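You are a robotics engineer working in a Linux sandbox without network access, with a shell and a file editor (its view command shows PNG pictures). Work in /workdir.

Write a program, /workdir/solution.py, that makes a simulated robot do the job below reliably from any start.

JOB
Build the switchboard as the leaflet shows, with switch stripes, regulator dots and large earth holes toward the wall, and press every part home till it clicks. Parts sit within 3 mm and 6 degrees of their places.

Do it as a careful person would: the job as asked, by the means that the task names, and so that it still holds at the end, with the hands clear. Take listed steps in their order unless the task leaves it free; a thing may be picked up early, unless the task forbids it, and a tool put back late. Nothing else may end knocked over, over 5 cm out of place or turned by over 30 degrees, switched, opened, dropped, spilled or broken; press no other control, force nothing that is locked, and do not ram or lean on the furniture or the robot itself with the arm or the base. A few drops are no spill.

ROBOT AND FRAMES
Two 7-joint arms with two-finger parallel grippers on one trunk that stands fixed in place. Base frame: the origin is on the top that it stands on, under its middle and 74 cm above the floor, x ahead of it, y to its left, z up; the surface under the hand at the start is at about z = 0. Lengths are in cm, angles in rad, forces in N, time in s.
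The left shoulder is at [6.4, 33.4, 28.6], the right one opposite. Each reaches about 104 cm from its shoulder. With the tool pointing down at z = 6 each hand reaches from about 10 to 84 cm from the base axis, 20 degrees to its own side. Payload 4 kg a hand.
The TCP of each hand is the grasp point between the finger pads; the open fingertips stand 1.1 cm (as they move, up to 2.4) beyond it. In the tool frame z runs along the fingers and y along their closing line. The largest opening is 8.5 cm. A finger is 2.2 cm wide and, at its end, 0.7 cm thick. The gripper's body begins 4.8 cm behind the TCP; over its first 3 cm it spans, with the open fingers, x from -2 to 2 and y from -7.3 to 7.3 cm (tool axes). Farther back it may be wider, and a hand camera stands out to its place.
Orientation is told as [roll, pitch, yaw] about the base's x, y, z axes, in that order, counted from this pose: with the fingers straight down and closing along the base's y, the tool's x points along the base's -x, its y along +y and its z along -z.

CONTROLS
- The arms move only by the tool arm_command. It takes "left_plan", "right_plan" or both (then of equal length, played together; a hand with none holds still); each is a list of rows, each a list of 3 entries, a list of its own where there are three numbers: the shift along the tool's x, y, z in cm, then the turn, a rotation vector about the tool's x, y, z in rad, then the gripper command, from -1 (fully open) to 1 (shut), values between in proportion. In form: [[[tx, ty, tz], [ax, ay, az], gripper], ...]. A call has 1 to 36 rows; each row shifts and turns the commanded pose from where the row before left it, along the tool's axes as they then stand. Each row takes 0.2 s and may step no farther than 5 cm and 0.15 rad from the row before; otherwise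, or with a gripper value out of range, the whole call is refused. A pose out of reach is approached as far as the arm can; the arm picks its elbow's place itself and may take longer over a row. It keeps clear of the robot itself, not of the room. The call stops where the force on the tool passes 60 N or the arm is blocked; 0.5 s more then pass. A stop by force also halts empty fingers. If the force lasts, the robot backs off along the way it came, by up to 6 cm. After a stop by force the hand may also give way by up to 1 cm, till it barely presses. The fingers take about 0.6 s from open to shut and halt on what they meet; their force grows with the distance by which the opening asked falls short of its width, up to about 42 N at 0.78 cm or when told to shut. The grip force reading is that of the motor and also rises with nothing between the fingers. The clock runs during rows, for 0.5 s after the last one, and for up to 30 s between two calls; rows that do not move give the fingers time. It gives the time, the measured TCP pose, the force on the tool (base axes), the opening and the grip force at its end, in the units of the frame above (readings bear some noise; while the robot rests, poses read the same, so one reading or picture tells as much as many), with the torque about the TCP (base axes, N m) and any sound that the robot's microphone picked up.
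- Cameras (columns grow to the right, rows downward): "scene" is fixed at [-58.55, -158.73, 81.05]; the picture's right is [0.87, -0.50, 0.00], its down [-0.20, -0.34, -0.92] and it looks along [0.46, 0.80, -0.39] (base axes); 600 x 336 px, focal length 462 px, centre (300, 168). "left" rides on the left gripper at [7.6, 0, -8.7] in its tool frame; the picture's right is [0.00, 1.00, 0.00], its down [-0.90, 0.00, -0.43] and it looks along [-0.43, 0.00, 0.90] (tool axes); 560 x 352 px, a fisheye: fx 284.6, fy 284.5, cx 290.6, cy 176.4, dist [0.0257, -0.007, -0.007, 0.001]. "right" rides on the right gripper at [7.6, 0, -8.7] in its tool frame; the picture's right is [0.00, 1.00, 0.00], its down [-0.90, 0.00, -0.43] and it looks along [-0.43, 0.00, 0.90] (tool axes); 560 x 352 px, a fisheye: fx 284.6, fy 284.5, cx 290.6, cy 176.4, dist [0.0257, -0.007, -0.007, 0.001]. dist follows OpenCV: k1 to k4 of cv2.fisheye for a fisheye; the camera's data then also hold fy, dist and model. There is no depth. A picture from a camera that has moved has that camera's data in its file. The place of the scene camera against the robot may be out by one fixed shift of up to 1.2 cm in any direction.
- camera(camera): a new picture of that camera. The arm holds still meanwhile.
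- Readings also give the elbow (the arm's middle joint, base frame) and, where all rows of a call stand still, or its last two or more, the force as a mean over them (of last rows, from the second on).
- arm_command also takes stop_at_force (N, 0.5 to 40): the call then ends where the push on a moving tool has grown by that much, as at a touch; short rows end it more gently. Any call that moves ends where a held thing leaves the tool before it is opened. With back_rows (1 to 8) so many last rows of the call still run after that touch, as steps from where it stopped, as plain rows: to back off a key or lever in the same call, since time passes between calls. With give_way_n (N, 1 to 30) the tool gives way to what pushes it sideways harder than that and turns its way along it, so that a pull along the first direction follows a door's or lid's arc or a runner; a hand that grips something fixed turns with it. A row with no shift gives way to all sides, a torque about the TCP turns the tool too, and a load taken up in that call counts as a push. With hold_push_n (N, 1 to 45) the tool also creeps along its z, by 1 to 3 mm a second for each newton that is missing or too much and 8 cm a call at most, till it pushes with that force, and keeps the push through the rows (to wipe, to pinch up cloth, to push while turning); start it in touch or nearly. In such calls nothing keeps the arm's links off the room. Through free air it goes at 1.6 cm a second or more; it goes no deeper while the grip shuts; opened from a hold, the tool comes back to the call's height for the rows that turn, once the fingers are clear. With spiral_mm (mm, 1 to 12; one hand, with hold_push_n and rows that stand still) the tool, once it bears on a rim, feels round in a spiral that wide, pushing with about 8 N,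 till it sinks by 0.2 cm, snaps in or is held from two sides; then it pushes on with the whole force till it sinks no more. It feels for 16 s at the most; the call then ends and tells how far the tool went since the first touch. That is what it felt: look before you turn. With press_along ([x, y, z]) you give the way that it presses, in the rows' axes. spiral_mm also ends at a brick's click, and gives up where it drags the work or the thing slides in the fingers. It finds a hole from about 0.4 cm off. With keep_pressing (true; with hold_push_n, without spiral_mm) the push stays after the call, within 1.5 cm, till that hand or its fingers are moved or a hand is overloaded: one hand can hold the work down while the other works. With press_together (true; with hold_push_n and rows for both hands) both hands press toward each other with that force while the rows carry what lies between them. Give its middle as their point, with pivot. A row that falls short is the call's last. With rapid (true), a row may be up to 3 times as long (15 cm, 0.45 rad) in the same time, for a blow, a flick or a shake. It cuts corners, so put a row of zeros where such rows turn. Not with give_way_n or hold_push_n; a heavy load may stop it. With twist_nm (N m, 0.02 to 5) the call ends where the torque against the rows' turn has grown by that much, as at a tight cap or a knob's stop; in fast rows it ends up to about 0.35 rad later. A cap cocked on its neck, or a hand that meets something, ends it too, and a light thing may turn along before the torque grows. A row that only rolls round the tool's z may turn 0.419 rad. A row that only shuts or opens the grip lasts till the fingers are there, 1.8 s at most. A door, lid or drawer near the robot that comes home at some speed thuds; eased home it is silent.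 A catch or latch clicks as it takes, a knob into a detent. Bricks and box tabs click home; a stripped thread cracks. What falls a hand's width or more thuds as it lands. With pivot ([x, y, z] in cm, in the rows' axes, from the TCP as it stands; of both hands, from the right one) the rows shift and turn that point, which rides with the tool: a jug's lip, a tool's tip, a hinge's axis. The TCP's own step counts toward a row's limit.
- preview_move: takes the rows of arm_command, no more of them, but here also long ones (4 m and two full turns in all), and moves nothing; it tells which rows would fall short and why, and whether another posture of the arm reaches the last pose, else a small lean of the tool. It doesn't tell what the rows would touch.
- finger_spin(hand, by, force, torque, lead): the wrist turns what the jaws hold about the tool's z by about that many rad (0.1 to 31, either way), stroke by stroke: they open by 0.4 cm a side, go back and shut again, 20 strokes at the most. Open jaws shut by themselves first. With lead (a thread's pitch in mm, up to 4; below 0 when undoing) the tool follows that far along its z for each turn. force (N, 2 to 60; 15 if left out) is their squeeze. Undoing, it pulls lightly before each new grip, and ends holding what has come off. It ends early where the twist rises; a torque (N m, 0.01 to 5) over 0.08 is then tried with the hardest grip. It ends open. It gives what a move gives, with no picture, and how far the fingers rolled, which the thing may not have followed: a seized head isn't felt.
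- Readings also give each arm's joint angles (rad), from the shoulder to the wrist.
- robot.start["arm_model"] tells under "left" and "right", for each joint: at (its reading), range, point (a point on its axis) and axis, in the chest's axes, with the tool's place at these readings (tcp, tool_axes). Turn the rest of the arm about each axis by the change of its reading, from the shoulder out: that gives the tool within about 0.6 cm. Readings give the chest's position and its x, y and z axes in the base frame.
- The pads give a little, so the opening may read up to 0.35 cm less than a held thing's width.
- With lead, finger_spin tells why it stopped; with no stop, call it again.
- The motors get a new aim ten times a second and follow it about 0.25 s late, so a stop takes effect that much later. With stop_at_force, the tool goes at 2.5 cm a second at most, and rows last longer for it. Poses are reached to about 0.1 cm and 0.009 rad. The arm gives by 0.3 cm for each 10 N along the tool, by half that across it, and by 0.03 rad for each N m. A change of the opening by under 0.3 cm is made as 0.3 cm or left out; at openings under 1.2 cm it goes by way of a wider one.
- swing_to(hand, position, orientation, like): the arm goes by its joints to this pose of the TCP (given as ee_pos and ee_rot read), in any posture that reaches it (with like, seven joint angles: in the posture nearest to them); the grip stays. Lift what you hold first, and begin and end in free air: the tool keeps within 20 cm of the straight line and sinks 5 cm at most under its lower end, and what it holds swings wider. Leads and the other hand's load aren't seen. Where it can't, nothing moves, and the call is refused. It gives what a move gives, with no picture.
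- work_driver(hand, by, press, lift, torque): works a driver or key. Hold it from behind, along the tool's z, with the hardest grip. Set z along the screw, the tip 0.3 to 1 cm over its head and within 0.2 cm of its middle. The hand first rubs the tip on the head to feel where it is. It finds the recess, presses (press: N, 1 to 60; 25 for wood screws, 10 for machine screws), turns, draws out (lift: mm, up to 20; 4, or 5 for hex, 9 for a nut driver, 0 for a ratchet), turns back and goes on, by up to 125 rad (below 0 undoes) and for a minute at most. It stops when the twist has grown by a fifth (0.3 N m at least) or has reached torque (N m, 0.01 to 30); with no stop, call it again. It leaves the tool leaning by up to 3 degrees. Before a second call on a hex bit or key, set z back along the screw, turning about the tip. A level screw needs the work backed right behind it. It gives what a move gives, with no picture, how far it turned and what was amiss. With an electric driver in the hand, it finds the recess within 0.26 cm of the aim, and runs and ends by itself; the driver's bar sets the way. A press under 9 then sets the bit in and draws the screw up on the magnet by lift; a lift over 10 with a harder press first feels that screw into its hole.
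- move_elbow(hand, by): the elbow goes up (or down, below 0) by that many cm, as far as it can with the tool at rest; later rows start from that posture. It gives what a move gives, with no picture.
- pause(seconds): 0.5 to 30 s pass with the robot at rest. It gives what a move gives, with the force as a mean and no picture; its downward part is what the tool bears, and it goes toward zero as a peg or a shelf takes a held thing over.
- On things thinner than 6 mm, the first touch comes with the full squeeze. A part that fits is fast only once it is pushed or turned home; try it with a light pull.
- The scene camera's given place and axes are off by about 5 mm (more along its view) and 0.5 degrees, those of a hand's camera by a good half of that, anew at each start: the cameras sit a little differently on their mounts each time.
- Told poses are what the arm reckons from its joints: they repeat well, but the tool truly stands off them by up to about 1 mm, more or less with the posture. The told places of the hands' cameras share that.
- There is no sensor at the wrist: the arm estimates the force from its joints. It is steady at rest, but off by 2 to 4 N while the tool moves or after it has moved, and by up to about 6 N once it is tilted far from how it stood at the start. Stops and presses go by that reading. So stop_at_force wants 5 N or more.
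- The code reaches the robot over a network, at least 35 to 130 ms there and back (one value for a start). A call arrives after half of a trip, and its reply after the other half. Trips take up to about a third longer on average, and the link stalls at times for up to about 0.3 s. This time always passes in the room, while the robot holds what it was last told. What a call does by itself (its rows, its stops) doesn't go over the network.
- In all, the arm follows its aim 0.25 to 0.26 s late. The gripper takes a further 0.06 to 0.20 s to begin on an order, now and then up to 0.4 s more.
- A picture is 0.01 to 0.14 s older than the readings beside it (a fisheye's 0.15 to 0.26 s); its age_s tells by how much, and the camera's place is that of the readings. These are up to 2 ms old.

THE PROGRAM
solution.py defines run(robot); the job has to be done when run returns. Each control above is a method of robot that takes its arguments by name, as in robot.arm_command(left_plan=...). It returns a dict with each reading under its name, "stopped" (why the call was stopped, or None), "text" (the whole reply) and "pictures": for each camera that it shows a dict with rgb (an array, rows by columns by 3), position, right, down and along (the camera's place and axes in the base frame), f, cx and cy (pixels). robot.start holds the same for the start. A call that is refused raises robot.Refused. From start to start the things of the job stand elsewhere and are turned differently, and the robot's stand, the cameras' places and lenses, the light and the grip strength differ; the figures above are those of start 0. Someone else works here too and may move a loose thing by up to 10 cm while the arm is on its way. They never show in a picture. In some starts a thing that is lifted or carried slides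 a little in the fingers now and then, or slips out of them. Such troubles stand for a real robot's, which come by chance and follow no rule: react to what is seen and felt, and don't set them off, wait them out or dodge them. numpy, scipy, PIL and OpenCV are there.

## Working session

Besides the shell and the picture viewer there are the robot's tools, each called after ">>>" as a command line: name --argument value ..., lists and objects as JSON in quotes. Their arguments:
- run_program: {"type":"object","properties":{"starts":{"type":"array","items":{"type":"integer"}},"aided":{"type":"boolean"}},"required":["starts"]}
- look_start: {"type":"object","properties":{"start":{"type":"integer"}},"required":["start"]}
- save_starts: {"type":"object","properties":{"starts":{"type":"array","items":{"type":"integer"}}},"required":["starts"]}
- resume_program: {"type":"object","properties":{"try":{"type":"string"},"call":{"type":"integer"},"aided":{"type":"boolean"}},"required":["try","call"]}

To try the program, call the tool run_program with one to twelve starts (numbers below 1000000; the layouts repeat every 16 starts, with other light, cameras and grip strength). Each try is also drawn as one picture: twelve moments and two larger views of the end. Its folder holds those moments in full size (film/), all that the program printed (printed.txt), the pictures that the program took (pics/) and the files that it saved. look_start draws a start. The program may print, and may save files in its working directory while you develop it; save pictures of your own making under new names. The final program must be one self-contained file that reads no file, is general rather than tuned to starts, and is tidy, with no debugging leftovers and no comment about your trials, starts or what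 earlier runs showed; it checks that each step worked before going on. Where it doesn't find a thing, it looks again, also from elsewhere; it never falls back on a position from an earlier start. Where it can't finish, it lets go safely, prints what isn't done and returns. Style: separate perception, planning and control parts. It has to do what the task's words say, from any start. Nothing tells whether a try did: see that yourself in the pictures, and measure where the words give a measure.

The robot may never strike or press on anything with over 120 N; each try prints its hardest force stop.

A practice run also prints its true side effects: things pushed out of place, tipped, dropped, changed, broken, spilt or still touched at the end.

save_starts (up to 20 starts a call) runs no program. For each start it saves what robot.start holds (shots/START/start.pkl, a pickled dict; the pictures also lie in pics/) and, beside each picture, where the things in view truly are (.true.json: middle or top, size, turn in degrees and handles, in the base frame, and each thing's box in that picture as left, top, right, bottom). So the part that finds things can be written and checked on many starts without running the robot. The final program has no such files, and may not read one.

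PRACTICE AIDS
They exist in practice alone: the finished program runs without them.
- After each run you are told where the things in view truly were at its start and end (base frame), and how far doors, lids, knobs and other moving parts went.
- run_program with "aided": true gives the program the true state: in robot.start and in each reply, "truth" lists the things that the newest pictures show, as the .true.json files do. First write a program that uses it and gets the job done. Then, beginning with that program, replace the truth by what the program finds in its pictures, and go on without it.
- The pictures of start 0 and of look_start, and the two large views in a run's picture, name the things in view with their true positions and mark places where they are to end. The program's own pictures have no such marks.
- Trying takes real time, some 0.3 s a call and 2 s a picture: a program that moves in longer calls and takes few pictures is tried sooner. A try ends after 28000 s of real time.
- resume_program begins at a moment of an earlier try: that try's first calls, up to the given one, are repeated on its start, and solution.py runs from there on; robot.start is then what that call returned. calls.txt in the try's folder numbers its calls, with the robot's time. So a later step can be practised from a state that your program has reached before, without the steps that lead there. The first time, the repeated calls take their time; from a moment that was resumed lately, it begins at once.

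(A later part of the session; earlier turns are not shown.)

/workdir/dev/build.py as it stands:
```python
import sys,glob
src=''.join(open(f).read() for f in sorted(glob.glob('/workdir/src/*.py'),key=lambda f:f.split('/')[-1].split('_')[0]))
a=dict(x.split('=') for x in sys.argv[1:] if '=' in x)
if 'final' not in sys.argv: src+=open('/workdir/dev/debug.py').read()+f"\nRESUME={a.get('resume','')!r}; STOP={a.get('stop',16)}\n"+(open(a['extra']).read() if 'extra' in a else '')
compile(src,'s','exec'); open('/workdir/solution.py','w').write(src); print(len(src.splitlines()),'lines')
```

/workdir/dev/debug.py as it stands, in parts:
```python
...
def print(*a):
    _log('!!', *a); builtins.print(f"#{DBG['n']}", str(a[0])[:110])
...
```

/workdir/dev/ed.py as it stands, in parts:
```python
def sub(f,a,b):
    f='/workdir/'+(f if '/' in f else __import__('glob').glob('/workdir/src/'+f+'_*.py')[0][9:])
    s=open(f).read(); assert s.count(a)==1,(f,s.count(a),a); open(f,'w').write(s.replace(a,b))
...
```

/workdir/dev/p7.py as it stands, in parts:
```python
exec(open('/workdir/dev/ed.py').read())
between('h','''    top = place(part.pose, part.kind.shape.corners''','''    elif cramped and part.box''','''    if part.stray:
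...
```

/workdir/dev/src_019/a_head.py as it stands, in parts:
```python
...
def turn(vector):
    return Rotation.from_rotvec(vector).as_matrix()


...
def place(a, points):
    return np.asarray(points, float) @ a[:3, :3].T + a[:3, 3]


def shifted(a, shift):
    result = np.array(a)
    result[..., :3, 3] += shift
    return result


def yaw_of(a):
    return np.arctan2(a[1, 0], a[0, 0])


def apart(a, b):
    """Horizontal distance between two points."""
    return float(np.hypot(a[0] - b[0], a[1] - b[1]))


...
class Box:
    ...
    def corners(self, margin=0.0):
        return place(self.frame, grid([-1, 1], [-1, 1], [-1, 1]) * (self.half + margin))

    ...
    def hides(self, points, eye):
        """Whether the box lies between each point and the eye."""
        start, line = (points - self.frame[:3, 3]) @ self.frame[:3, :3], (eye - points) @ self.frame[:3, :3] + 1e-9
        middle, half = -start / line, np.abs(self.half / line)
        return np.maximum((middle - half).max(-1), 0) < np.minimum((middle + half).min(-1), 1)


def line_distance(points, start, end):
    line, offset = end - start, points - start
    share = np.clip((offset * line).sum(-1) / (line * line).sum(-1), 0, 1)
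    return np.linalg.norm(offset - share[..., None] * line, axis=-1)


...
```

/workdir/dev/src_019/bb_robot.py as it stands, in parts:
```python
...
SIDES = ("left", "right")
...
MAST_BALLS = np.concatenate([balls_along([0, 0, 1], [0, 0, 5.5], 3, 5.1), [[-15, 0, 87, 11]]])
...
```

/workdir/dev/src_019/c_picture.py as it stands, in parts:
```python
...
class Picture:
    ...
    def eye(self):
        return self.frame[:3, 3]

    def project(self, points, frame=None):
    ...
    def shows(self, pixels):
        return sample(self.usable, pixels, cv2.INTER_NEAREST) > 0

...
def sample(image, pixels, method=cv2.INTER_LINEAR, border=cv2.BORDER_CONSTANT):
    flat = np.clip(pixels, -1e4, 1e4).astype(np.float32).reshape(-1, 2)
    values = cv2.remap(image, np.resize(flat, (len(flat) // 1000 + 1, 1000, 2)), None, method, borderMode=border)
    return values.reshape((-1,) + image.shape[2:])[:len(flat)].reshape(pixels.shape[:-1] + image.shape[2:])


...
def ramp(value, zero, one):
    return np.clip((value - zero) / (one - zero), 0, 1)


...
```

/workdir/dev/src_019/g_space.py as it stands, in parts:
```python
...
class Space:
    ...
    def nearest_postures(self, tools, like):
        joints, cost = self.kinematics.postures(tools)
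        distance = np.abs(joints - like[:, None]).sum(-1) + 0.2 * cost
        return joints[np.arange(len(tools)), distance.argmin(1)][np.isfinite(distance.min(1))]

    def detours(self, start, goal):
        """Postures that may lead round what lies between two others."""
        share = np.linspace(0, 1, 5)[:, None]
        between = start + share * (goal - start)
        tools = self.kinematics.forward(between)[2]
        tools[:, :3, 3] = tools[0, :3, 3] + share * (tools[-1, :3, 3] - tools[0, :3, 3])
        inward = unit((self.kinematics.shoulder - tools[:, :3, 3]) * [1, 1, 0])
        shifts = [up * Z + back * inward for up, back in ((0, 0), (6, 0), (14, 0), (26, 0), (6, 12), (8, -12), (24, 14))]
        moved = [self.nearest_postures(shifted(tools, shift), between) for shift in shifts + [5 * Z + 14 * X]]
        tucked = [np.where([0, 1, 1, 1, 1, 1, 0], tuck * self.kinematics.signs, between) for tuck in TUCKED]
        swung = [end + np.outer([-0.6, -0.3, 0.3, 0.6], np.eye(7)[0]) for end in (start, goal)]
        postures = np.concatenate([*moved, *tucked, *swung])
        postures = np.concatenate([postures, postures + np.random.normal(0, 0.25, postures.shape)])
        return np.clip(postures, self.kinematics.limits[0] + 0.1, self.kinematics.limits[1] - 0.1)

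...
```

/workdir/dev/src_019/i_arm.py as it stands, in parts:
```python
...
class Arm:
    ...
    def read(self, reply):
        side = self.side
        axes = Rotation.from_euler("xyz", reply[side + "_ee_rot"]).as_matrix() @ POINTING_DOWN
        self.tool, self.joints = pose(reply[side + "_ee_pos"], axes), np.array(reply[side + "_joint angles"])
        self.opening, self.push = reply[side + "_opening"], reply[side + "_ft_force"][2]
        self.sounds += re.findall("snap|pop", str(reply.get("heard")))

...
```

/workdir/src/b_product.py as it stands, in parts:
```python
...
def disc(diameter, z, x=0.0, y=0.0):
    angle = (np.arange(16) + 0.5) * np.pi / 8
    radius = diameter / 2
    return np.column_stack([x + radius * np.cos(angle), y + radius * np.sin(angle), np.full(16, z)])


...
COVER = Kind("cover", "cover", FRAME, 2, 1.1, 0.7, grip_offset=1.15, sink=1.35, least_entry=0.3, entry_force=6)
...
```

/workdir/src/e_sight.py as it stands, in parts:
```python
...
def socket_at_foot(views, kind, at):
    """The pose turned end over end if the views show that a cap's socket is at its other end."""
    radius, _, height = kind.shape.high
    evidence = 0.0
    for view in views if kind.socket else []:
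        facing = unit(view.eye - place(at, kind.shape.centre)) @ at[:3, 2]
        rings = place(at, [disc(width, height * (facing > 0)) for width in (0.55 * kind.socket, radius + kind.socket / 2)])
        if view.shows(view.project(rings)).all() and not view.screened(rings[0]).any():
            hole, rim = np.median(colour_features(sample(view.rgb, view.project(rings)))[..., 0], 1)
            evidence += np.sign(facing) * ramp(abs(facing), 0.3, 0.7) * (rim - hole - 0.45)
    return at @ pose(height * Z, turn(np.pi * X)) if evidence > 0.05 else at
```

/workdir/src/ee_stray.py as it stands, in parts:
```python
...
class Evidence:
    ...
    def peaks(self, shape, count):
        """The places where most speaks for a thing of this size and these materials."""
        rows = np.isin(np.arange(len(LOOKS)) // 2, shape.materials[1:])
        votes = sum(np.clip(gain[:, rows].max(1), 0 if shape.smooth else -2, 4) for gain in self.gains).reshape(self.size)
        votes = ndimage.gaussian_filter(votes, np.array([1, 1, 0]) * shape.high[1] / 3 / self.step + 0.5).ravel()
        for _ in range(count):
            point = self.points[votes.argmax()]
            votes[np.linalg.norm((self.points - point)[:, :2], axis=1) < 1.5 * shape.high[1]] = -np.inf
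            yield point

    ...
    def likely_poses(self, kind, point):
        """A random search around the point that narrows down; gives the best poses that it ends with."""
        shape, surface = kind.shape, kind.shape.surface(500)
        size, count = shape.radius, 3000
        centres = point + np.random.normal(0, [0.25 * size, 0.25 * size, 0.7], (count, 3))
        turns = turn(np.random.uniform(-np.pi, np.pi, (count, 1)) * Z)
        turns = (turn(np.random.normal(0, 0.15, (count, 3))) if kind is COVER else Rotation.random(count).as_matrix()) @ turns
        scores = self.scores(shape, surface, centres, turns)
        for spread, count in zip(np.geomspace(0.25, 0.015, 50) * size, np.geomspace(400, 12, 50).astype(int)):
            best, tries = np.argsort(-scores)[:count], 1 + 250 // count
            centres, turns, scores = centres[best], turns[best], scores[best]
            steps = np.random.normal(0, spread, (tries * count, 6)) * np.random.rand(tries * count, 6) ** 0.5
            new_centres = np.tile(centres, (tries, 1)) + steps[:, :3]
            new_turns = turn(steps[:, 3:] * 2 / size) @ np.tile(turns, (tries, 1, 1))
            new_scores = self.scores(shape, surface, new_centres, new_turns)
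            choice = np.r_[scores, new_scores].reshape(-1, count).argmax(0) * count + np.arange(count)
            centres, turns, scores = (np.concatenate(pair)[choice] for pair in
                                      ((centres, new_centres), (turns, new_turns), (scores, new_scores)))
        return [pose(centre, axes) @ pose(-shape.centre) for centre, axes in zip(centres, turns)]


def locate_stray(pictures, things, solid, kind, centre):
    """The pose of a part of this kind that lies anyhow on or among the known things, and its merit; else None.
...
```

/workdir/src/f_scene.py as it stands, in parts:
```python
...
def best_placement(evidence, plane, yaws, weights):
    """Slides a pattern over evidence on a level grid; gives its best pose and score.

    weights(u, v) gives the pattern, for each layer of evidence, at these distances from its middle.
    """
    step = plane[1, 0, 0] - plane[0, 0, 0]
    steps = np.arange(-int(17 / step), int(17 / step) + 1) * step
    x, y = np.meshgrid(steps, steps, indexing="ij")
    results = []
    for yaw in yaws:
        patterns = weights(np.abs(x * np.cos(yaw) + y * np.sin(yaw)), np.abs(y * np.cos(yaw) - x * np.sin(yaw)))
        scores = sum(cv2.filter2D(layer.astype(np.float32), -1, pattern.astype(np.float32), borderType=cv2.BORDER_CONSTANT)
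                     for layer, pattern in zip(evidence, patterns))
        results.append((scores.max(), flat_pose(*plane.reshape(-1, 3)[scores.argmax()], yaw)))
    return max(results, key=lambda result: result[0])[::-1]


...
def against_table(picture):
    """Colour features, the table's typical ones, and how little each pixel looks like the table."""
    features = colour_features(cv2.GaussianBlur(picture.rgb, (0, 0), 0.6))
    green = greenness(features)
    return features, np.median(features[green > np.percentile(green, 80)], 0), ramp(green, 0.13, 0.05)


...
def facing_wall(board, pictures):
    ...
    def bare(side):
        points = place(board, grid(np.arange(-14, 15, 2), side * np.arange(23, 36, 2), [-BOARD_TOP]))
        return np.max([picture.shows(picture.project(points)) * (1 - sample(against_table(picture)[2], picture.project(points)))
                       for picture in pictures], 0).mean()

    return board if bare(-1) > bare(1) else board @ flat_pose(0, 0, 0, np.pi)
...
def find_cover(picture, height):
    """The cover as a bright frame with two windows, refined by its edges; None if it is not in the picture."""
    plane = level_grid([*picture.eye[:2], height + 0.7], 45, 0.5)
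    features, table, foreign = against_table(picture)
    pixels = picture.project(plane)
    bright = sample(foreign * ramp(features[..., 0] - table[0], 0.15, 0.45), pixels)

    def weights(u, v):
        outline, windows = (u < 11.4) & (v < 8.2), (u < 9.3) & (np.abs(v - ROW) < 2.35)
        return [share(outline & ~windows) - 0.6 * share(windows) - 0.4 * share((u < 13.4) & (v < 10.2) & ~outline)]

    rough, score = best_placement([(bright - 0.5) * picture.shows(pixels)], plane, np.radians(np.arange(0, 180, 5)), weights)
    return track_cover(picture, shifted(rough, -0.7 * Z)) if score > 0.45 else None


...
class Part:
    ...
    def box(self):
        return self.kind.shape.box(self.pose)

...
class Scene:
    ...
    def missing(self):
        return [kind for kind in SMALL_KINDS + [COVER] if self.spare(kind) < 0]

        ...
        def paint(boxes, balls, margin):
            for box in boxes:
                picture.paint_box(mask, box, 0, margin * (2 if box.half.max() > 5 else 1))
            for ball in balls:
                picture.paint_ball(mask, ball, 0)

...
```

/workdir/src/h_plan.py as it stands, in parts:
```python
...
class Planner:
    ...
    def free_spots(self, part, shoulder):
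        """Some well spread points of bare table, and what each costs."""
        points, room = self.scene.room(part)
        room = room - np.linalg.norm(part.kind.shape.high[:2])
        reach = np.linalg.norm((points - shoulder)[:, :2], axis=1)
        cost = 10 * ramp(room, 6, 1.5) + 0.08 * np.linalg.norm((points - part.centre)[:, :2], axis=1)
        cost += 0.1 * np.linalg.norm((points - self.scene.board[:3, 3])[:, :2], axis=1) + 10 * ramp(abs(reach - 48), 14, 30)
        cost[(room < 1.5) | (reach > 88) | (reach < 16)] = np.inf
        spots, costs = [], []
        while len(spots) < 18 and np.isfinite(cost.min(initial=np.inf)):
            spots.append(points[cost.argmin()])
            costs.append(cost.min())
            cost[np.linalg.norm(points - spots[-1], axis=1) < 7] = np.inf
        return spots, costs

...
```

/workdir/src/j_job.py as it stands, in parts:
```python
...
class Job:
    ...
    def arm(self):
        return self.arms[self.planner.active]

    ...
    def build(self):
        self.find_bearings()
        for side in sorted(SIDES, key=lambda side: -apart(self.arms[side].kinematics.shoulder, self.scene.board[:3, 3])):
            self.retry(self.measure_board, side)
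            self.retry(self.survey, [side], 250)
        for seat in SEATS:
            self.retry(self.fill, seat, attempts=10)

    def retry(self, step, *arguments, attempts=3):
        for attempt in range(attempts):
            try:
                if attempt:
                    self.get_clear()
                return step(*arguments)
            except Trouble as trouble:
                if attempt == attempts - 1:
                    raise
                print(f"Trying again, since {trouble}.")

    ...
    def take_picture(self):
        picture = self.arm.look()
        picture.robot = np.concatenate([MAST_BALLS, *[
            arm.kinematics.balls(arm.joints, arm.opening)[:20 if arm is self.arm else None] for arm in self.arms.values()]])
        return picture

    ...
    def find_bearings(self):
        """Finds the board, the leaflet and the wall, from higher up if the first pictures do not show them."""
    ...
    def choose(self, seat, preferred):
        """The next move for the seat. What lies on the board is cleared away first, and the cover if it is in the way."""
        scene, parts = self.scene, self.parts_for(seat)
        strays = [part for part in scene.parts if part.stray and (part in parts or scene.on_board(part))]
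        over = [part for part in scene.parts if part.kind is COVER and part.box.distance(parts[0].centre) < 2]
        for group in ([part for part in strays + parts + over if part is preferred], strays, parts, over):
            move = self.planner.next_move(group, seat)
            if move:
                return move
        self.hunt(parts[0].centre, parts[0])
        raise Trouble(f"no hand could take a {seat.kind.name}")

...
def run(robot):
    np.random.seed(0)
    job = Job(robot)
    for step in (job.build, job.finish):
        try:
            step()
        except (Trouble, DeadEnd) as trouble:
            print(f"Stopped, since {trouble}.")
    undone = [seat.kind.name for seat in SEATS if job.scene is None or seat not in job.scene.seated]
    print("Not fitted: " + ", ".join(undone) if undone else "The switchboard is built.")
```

```bash
cd /workdir; tail -n +261 src/f_scene.py; awk 'length>120{print FILENAME": "FNR": "length}' src/*.py
```

```text
        u, v, yaw = self.stands[self.stand_scores.argmax()]
        sheet = self.ground @ flat_pose(u, v, 0, yaw) @ pose(axes=turn(X * LEAFLET_LEAN))
        half = LEAFLET_WIDTH / 2 + 0.7
        self.leaflet = Box.between(sheet, (-half, 0, -14), (half, LEAFLET_HEIGHT + 1.5, 0.7))

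    def place_wall(self):
        """Puts the wall right behind the farthest bare table that has been seen."""
        wide = ndimage.binary_opening(self.bare | self.bare_from_afar, np.ones((9, 9)))
        wall = max(self.v[wide.any(0)].max(initial=0) - 2, 36)
        self.wall = Box.between(self.ground, (-300, wall, -50), (300, wall + 100, 250))

    def place_clutter(self):
        """Boxes around whatever else was seen to stand on the table."""
        unknown = (self.covered > 0) & ~self.bare & (np.abs(self.u) < 70)[:, None] & (np.abs(self.v) < 38)
        labels, count = ndimage.label(ndimage.binary_opening(unknown, np.ones((4, 4))))
        self.clutter = []
        for index, region in enumerate(ndimage.find_objects(labels), 1):
            points = self.cells[region][labels[region] == index][:, :2].astype(np.float32)
            (x, y), (width, length), angle = cv2.minAreaRect(points)
            box = Box(flat_pose(x, y, 2.5, np.radians(angle)), np.array([width / 2 + 0.7, length / 2 + 0.7, 2.5]))
            if 9 < max(width, length) < 30 and all(box.distance(part.centre) > 2 for part in self.parts):
                self.clutter.append(box)

    def room(self, without):
        """Points of the table, and the distance from each to anything that is not known to be bare table."""
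        bare = ndimage.binary_closing(self.bare, np.ones((3, 3)))
        points = self.cells[::4, ::4].reshape(-1, 3)
        room = ndimage.distance_transform_edt(np.pad(bare, 1))[1:-1:4, 1:-1:4].ravel() * self.STEP
        inland = np.all([self.over_table(points + shift) for shift in grid([-5, 5], [-5, 5], [0])], 0)
        return points, inland * np.min([room, *[box.distance(points + Z) for box in self.obstacles(without)]], 0)

    def over_table(self, points):
        u, v, _ = place(inverse(self.ground), points).T
        return (np.abs(u) < 68) & (np.abs(v) < 37) & (self.leaflet.distance(points * [1, 1, 0] + Z) > 0)

    # ---- looking

    def search_again(self, centre, spread):
        distance = np.linalg.norm((self.cells - centre)[..., :2], axis=-1)
        on_table = (np.abs(self.u) < 60)[:, None] & (np.abs(self.v) < 36)
        self.unsearched = np.maximum(self.unsearched, on_table / (1 + (distance / spread) ** 2))

    def note_loss(self, point):
        self.search_again(point, 10)
        self.losses.append(np.array([*point[:2], 2.0]))

    def haunts(self, loss):
        """Where a part that was lost here may lie: close by, or on the board or the cover if they are near."""
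        tops = [self.board[:3, 3]] + ([] if self.cover_rest is None else [self.cover_rest[:3, 3]])
        tops = sorted((top for top in tops if apart(top, loss) < 40), key=lambda top: apart(top, loss))
        return tops if tops and apart(tops[0], loss) < 9 else [loss] + tops

    def chief_puzzles(self):
        """The few places where something unknown was seen most often."""
        places = []
        for point in sorted(self.puzzles, key=lambda point: -sum(apart(point, other) < 3 for other in self.puzzles)):
            places += [point] * all(apart(point, other) > 10 for other in places)
        return places[:4]

    def unsearched_cells(self):
        """Some cells where a part might still lie, and the square cm that each stands for."""
        cells, weights = self.cells[::5, ::5].reshape(-1, 3), self.unsearched[::5, ::5].ravel()
        free = np.min([box.distance(cells + 0.5 * Z) for box in [self.leaflet, *self.fixtures()]], 0) > 1.5
        return cells[free & (weights > 0)], weights[free & (weights > 0)] * (5 * self.STEP) ** 2

    @staticmethod
    def searchable(picture, cells):
        """Whether a part on each cell would show whole and large enough in the picture."""
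        offset = picture.eye - cells
        near = (np.linalg.norm(offset, axis=-1) < 53) & (unit(offset)[..., 2] > 0.6)
        pixels = picture.project(cells)
        return near & np.all([picture.shows(pixels + shift) for shift in grid([-13, 13], [-13, 13])], 0)

    def note_from_afar(self, picture):
        green = (against_table(picture)[2] < 0.5).astype(np.uint8)
        self.bare_from_afar |= sample(green, picture.project(self.cells), cv2.INTER_NEAREST) > 0
        self.place_wall()
        self.note_leaflet(picture)

    def note(self, picture):
        """Brings the table's map and the loose parts up to date with a hand camera's picture."""
        table = table_colours(picture)
        foreign = cv2.GaussianBlur(gains(picture, table).max(-1), (0, 0), 1) > 2
        for part in self.parts:
            part.age += 1
        self.note_cover(picture)
        for part in sorted(self.parts, key=lambda part: np.linalg.norm(part.centre - picture.eye)):
            if part.stray:
                self.recheck_stray(part, picture)
            elif part.kind is not COVER:
                self.recheck(part, picture, table, foreign)
        unexplained = self.discover(picture, table, foreign)
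        self.sort_out()
        self.note_table(picture, foreign)
        for point in unexplained:
            if sum(apart(point, other) < 2 for other in self.puzzles) < 3:
                near = np.linalg.norm((self.cells - point)[..., :2], axis=-1) < 3
                self.unsearched[near] = 1
        self.puzzles += unexplained

    def note_table(self, picture, foreign):
        def on_cells(image):
            return sample(image.astype(np.uint8), pixels, cv2.INTER_NEAREST) > 0

        pixels, clear = picture.project(self.cells), self.masked(picture, [self.leaflet, *self.fixtures()])
        green = greenness(colour_features(cv2.GaussianBlur(picture.rgb, (0, 0), 1))) > 0.09
        self.bare |= on_cells(green & ~foreign & (clear.usable > 0)) & (unit(picture.eye - self.cells)[..., 2] > 0.35)
        searched = self.searchable(clear, self.cells)
        self.covered += searched & on_cells(foreign & (self.without(picture).usable > 0))
        self.unsearched *= np.where(searched, 0, np.where(self.searchable(picture, self.cells), 0.5, 1))
        self.place_wall()
        self.place_clutter()

    @staticmethod
    def masked(picture, boxes, keep=None):
        """The picture with the robot and these boxes masked, but where the box to keep stands before them."""
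        def paint(boxes, balls, margin):
            for box in boxes:
                picture.paint_box(mask, box, 0, margin * (2 if box.half.max() > 5 else 1))
            for ball in balls:
                picture.paint_ball(mask, ball, 0)

        mask, boxes = np.ones_like(picture.usable), boxes + MAST_BOXES
        paint(boxes, picture.robot, 0.2)
        if keep is not None:
            picture.paint_box(mask, keep, 1, 0.2)
            corners = keep.corners(-0.25)
            paint([box for box in boxes if box.hides(corners, picture.eye).any()],
                  [ball for ball in picture.robot if line_distance(ball[:3], corners, picture.eye).min() < ball[3] - 0.5],
                  0.05)
        return replace(picture, usable=picture.usable & mask)

    def without(self, picture, keep=None):
        """The picture with all known things masked, but for the part to keep."""
        boxes = [box for box in self.obstacles(keep) if not any(box is other for other in [self.wall, *self.clutter])]
        return self.masked(picture, boxes, keep and keep.box)

    def screened(self, picture):
        """The picture with the board's housing and base as things that may hide a part."""
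        return replace(picture, screens=[Box(box.frame, box.half - 0.2) for box in self.fixtures()[:2]])

    def note_strays(self, pictures, centre):
        """Adds the missing parts that these pictures of one place show, however they lie."""
        while True:
            things = ([(FRAME, self.cover.pose)] if self.cover else []) + [(STAND, self.board), (BOARD, self.board)]
            things += [(seat.kind.shape, seat.pose(self.board)) for seat in self.seated]
            others = [self.leaflet, self.fixtures()[2]] + [part.box for part in self.parts if part is not self.cover]
            views = [self.screened(self.masked(picture, others)) for picture in pictures]
            finds = [(*find, kind) for kind in self.missing() if (find := locate_stray(views, things, self.solid, kind, centre))]
            if not finds:
                return
            at, _, kind = max(finds, key=lambda find: find[1])
            self.parts.append(Part(kind, at, {kind: 0.0}, stray=True))

    def recheck_stray(self, part, picture):
        shape = part.kind.shape
        if np.linalg.norm(part.centre - picture.eye) < 30 and picture.shows(picture.project(part.centre)[None])[0]:
            view = self.screened(picture).close_up(part.centre, shape.radius + 1.5)
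            if agreement(view, shape, part.pose) > 0.6 * shape.least_fit:
                part.age = part.misses = 0
            else:
                self.miss(part)

    def note_cover(self, picture):
        cover = self.cover
        if cover is None and self.spare(COVER) < 0:
            sighting = find_cover(picture, BATTEN) or (self.cover_rest is not None and find_cover(picture, 0))
            if sighting:
                self.parts.append(Part.seen_as(sighting))
                self.note_rest(sighting)
        elif cover is not None and not cover.stray:
            distance = np.linalg.norm(cover.centre - picture.eye)
            in_view = picture.shows(picture.project(place(cover.pose, FRAME.corners))).mean() > 0.45
            if in_view and distance < min(1.2 * cover.distance + 8, 60):
                sighting = track_cover(picture, cover.pose) or find_cover(picture, BATTEN) or find_cover(picture, 0)
                if sighting:
                    cover.update(sighting)
                    self.note_rest(sighting)
                elif distance < 30:
                    self.lose(cover)

    def note_rest(self, sighting):
        """The rest is where the cover lies at first."""
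        below = shifted(sighting.poses[COVER], -BATTEN * Z)
        if self.cover_rest is None or pose_gap(below, self.cover_rest)[0] < 1.2:
            self.cover_rest = below

    def lose(self, part):
        self.parts.remove(part)
        self.note_loss(part.centre)

    def miss(self, part):
        part.misses += 1
        if part.misses >= 4:
            self.lose(part)

    def recognise(self, picture, table, point, keep=None):
        """What lies on the table at this point, as a sighting, or None."""
        guesses = rough_poses(self.without(picture, keep), table, point)
        if not guesses:
            return None
        guess = Part(*guesses[0]) if keep is None else replace(keep, kind=guesses[0][0], pose=guesses[0][1])
        return identify(self.without(picture, guess), table, guesses)

    def completed(self, picture, table, point):
        """The larger part that this point and a known part beside it both belong to, if there is one."""
        for piece in self.parts:
            if piece.kind.family == "narrow" and apart(piece.centre, point) < 3.5:
                whole = Part.seen_as(self.recognise(picture, table, point, piece))
                if whole and whole.kind.family == "wide" and apart(whole.centre, piece.centre) < 1.8:
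                    return whole
        return None

    def recheck(self, part, picture, table, foreign):
        """Drops a part that is gone from its place, and measures it anew where this picture shows it well."""
        distance = np.linalg.norm(part.centre - picture.eye)
        steep = unit(picture.eye - part.centre)[2] > 0.5
        if distance > 55 or not steep or not picture.shows(picture.project(part.centre)[None])[0]:
            return
        alone = self.without(picture, part)
        if alone.shows(picture.project(part.box.corners() * 0.8 + part.centre * 0.2)).mean() < 0.7:
            return
        if foreign[(picture.labels(part.kind.shape, part.pose) > 0) & (alone.usable > 0)].mean() < 0.2:
            self.lose(part)
        elif distance < max(0.85 * part.distance, 24):
            sighting = identify(alone, table, [(part.kind, part.pose)])
            sighting = sighting or self.recognise(picture, table, part.centre, part)
            if sighting:
                part.update(sighting)
            else:
                part.distance = np.inf
                if distance < 30:
                    self.miss(part)

    def discover(self, picture, table, foreign):
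        """Adds the parts that were not known yet; gives the places of things that it cannot make out."""
        unexplained = []
        for _ in range(3):
            free = self.without(picture)
            blobs = cv2.morphologyEx(foreign.astype(np.uint8) & free.usable, cv2.MORPH_OPEN, np.ones((3, 3)))
            _, _, stats, centres = cv2.connectedComponentsWithStats(blobs)
            found = False
            for area, point in zip(stats[1:, cv2.CC_STAT_AREA], picture.on_plane(centres[1:], 1.2)):
                distance = np.linalg.norm(point - picture.eye)
                u, v, _ = place(inverse(self.ground), point)
                if (distance > 55 or picture.eye[2] < 0.55 * distance or not 1.3 < area * (distance / picture.focal[0]) ** 2 < 70
                        or abs(u) > 62 or abs(v) > 39 or any(apart(point, other) < 1.5 for other in unexplained)):
                    continue
                part = self.completed(picture, table, point) or Part.seen_as(self.recognise(picture, table, point))
                if part:
                    self.parts = [other for other in self.parts if apart(other.centre, part.centre) > 1.8] + [part]
                    found = True
                elif free.shows(picture.project(point + grid([-1.5, 1.5], [-1.5, 1.5], [0]))).all():
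                    unexplained.append(point)
            if not found:
                break
        return unexplained
src/e_sight.py: 159: 123
src/ee_stray.py: 40: 122
src/ee_stray.py: 65: 126
src/f_scene.py: 18: 123
src/f_scene.py: 71: 128
src/f_scene.py: 104: 125
src/f_scene.py: 389: 122
src/f_scene.py: 409: 129
src/f_scene.py: 506: 129
src/g_space.py: 118: 121
src/h_plan.py: 256: 124
src/j_job.py: 29: 121
src/j_job.py: 120: 124
src/j_job.py: 272: 122
```

```bash
cd /workdir; cp -r src dev/src_pre_tidy; cat > /tmp/e.py <<'EOF'
exec(open('/workdir/dev/ed.py').read())
sub('e', """        rings = place(at, [disc(width, height * (facing > 0)) for width in (0.55 * kind.socket, radius + kind.socket / 2)])
""", """        widths = 0.55 * kind.socket, radius + kind.socket / 2
        rings = place(at, [disc(width, height * (facing > 0)) for width in widths])
""")
sub('ee', """        votes = sum(np.clip(gain[:, rows].max(1), 0 if shape.smooth else -2, 4) for gain in self.gains).reshape(self.size)
        votes = ndimage.gaussian_filter(votes, np.array([1, 1, 0]) * shape.high[1] / 3 / self.step + 0.5).ravel()
""", """        votes = sum(np.clip(gain[:, rows].max(1), 0 if shape.smooth else -2, 4) for gain in self.gains)
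        blur = np.array([1, 1, 0]) * shape.high[1] / 3 / self.step + 0.5
        votes = ndimage.gaussian_filter(votes.reshape(self.size), blur).ravel()
""")
sub('ee', """        turns = turn(np.random.uniform(-np.pi, np.pi, (count, 1)) * Z)
        turns = (turn(np.random.normal(0, 0.15, (count, 3))) if kind is COVER else Rotation.random(count).as_matrix()) @ turns
""", """        turns = turn(np.random.uniform(-np.pi, np.pi, (count, 1)) * Z)
        tilts = turn(np.random.normal(0, 0.15, (count, 3))) if kind is COVER else Rotation.random(count).as_matrix()
        turns = tilts @ turns
""")
sub('f', """        scores = sum(cv2.filter2D(layer.astype(np.float32), -1, pattern.astype(np.float32), borderType=cv2.BORDER_CONSTANT)
""", """        scores = sum(cv2.filter2D(np.float32(layer), -1, np.float32(pattern), borderType=cv2.BORDER_CONSTANT)
""")
sub('f', """        return np.max([picture.shows(picture.project(points)) * (1 - sample(against_table(picture)[2], picture.project(points)))
                       for picture in pictures], 0).mean()
""", """        return np.max([sample(picture.usable * (1 - against_table(picture)[2]), picture.project(points))
                       for picture in pictures], 0).mean()
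""")
sub('f', """    rough, score = best_placement([(bright - 0.5) * picture.shows(pixels)], plane, np.radians(np.arange(0, 180, 5)), weights)
""", """    yaws = np.radians(np.arange(0, 180, 5))
    rough, score = best_placement([(bright - 0.5) * picture.shows(pixels)], plane, yaws, weights)
""")
sub('f', """            corners = keep.corners(-0.25)
            paint([box for box in boxes if box.hides(corners, picture.eye).any()],
                  [ball for ball in picture.robot if line_distance(ball[:3], corners, picture.eye).min() < ball[3] - 0.5],
                  0.05)
""", """            corners, eye = keep.corners(-0.25), picture.eye
            balls = [ball for ball in picture.robot if line_distance(ball[:3], corners, eye).min() < ball[3] - 0.5]
            paint([box for box in boxes if box.hides(corners, eye).any()], balls, 0.05)
""")
sub('f', """            finds = [(*find, kind) for kind in self.missing() if (find := locate_stray(views, things, self.solid, kind, centre))]
""", """            finds = [(*find, kind) for kind in self.missing()
                     if (find := locate_stray(views, things, self.solid, kind, centre))]
""")
sub('f', """                if (distance > 55 or picture.eye[2] < 0.55 * distance or not 1.3 < area * (distance / picture.focal[0]) ** 2 < 70
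                        or abs(u) > 62 or abs(v) > 39 or any(apart(point, other) < 1.5 for other in unexplained)):
                    continue
""", """                shown = distance <= 55 and picture.eye[2] >= 0.55 * distance and abs(u) <= 62 and abs(v) <= 39
                sized = 1.3 < area * (distance / picture.focal[0]) ** 2 < 70
                if not shown or not sized or any(apart(point, other) < 1.5 for other in unexplained):
                    continue
""")
sub('g', """        shifts = [up * Z + back * inward for up, back in ((0, 0), (6, 0), (14, 0), (26, 0), (6, 12), (8, -12), (24, 14))]
        moved = [self.nearest_postures(shifted(tools, shift), between) for shift in shifts + [5 * Z + 14 * X]]
""", """        steps = (0, 0), (6, 0), (14, 0), (26, 0), (6, 12), (8, -12), (24, 14)
        shifts = [up * Z + back * inward for up, back in steps] + [5 * Z + 14 * X]
        moved = [self.nearest_postures(shifted(tools, shift), between) for shift in shifts]
""")
sub('h', """        cost += 0.1 * np.linalg.norm((points - self.scene.board[:3, 3])[:, :2], axis=1) + 10 * ramp(abs(reach - 48), 14, 30)
""", """        cost += 0.1 * np.linalg.norm((points - self.scene.board[:3, 3])[:, :2], axis=1)
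        cost += 10 * ramp(abs(reach - 48), 14, 30)
""")
sub('j', """        for side in sorted(SIDES, key=lambda side: -apart(self.arms[side].kinematics.shoulder, self.scene.board[:3, 3])):
            self.retry(self.measure_board, side)
            self.retry(self.survey, [side], 250)
""", """        for arm in sorted(self.arms.values(), key=lambda arm: -apart(arm.kinematics.shoulder, self.scene.board[:3, 3])):
            self.retry(self.measure_board, arm.side)
            self.retry(self.survey, [arm.side], 250)
""")
sub('j', """        picture.robot = np.concatenate([MAST_BALLS, *[
            arm.kinematics.balls(arm.joints, arm.opening)[:20 if arm is self.arm else None] for arm in self.arms.values()]])
""", """        other = next(arm for arm in self.arms.values() if arm is not self.arm)
        picture.robot = np.concatenate([MAST_BALLS, other.kinematics.balls(other.joints, other.opening),
                                        self.arm.kinematics.balls(self.arm.joints, self.arm.opening)[:20]])
""")
sub('j', '''"""The next move for the seat. What lies on the board is cleared away first, and the cover if it is in the way."""''',
 '''"""The next move for the seat. Strays on the board go first, and so does the cover if it is in the way."""''')
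sub('j', """            except Trouble as trouble:
                if attempt == attempts - 1:""", """            except (Trouble, ValueError, LookupError) as trouble:   # the last two: a picture that nothing fits
                if attempt == attempts - 1:""")
sub('j', """        except (Trouble, DeadEnd) as trouble:
            print(f"Stopped, since {trouble}.")""", """        except Exception as trouble:   # whatever ends the work, the hands still have to let go and clear off
            print(f"Stopped, since {trouble}.")""")
EOF
python /tmp/e.py; awk 'length>120{print FILENAME": "FNR": "length}' src/*.py; grep -n "def take_picture" -A8 src/j_job.py; cat dev/ed.py; cat dev/offline.sh
```

```text
117:    def take_picture(self):
118-        picture = self.arm.look()
119-        other = next(arm for arm in self.arms.values() if arm is not self.arm)
120-        picture.robot = np.concatenate([MAST_BALLS, other.kinematics.balls(other.joints, other.opening),
121-                                        self.arm.kinematics.balls(self.arm.joints, self.arm.opening)[:20]])
122-        return picture
123-
124-    def look_from(self, station):
125-        self.travel(station, WIDEST)
def sub(f,a,b):
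    f='/workdir/'+(f if '/' in f else __import__('glob').glob('/workdir/src/'+f+'_*.py')[0][9:])
    s=open(f).read(); assert s.count(a)==1,(f,s.count(a),a); open(f,'w').write(s.replace(a,b))
def between(f,a,b,new):
    f='/workdir/'+(f if '/' in f else __import__('glob').glob('/workdir/src/'+f+'_*.py')[0][9:])
    s=open(f).read(); assert s.count(a)==1,(f,s.count(a),a); i=s.index(a); j=s.index(b,i+len(a)) if b else len(s); open(f,'w').write(s[:i]+new+s[j:])
cd /workdir; (timeout 550 python dev/t6.py 0 1 2 3 4 5 6 7 > /tmp/a.txt 2>&1 &  timeout 550 python dev/t6.py 8 9 10 11 12 13 14 15 > /tmp/b.txt 2>&1; wait); cat /tmp/a.txt /tmp/b.txt | python -c "
import sys,re
for l in sys.stdin:
    if '{' not in l: print(l.rstrip()); continue
    h,t=l.split('}'); w=t.split(); print(h+'}',len(w),'moves',sum(a[0]!=b[0] for a,b in zip(w,w[1:])),'switches',*[x for x in w if not re.match(r'.*(>S0|>T)',x) or re.match(r'.*\((1[3-9]\d|[2-9]\d\d)',x)])
"
```

```bash
cd /workdir; cat > /tmp/t.py <<'EOF'
exec(open('/workdir/dev/lib.py').read())
import glob,pickle,json
for d in sorted(glob.glob('/workdir/shots/*'))[:16]:
    s=pickle.load(open(d+'/start.pkl','rb'))
    class R: start=s
    job=Job(R); job.find_bearings()
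    print(d.split('/')[-1], job.scene.board[:2,3].round(1), round(np.degrees(yaw_of(job.scene.board))), job.scene.cover is not None, end=' | ')
EOF
timeout 500 python /tmp/t.py; python dev/build.py extra=dev/x_drop.py
```

```text
0 [ 29.8 -14.8] -89 True | 1 [ 40.  -19.5] -46 True | 10 [ 31.8 -38.6] 136 False | 11 [ 46.  -24.8] -46 False | 12 [ 45.8 -24.8] -44 True | 13 [ 46.  -24.8] -46 True | 14 [ 45.8 -25. ] -45 True | 15 [ 45.7 -25. ] -44 True | 2 [46.2 24.7] -135 True | 3 [ 46. -25.] -46 True | 4 [46.  24.7] -134 True | 5 [45.8 25. ] -134 False | 6 [46. 24.] -136 True | 7 [ 39.2 -17.8] -44 True | 8 [39.2 18. ] -136 False | 9 [ 42.2 -21. ] -45 True | 2752 lines
```

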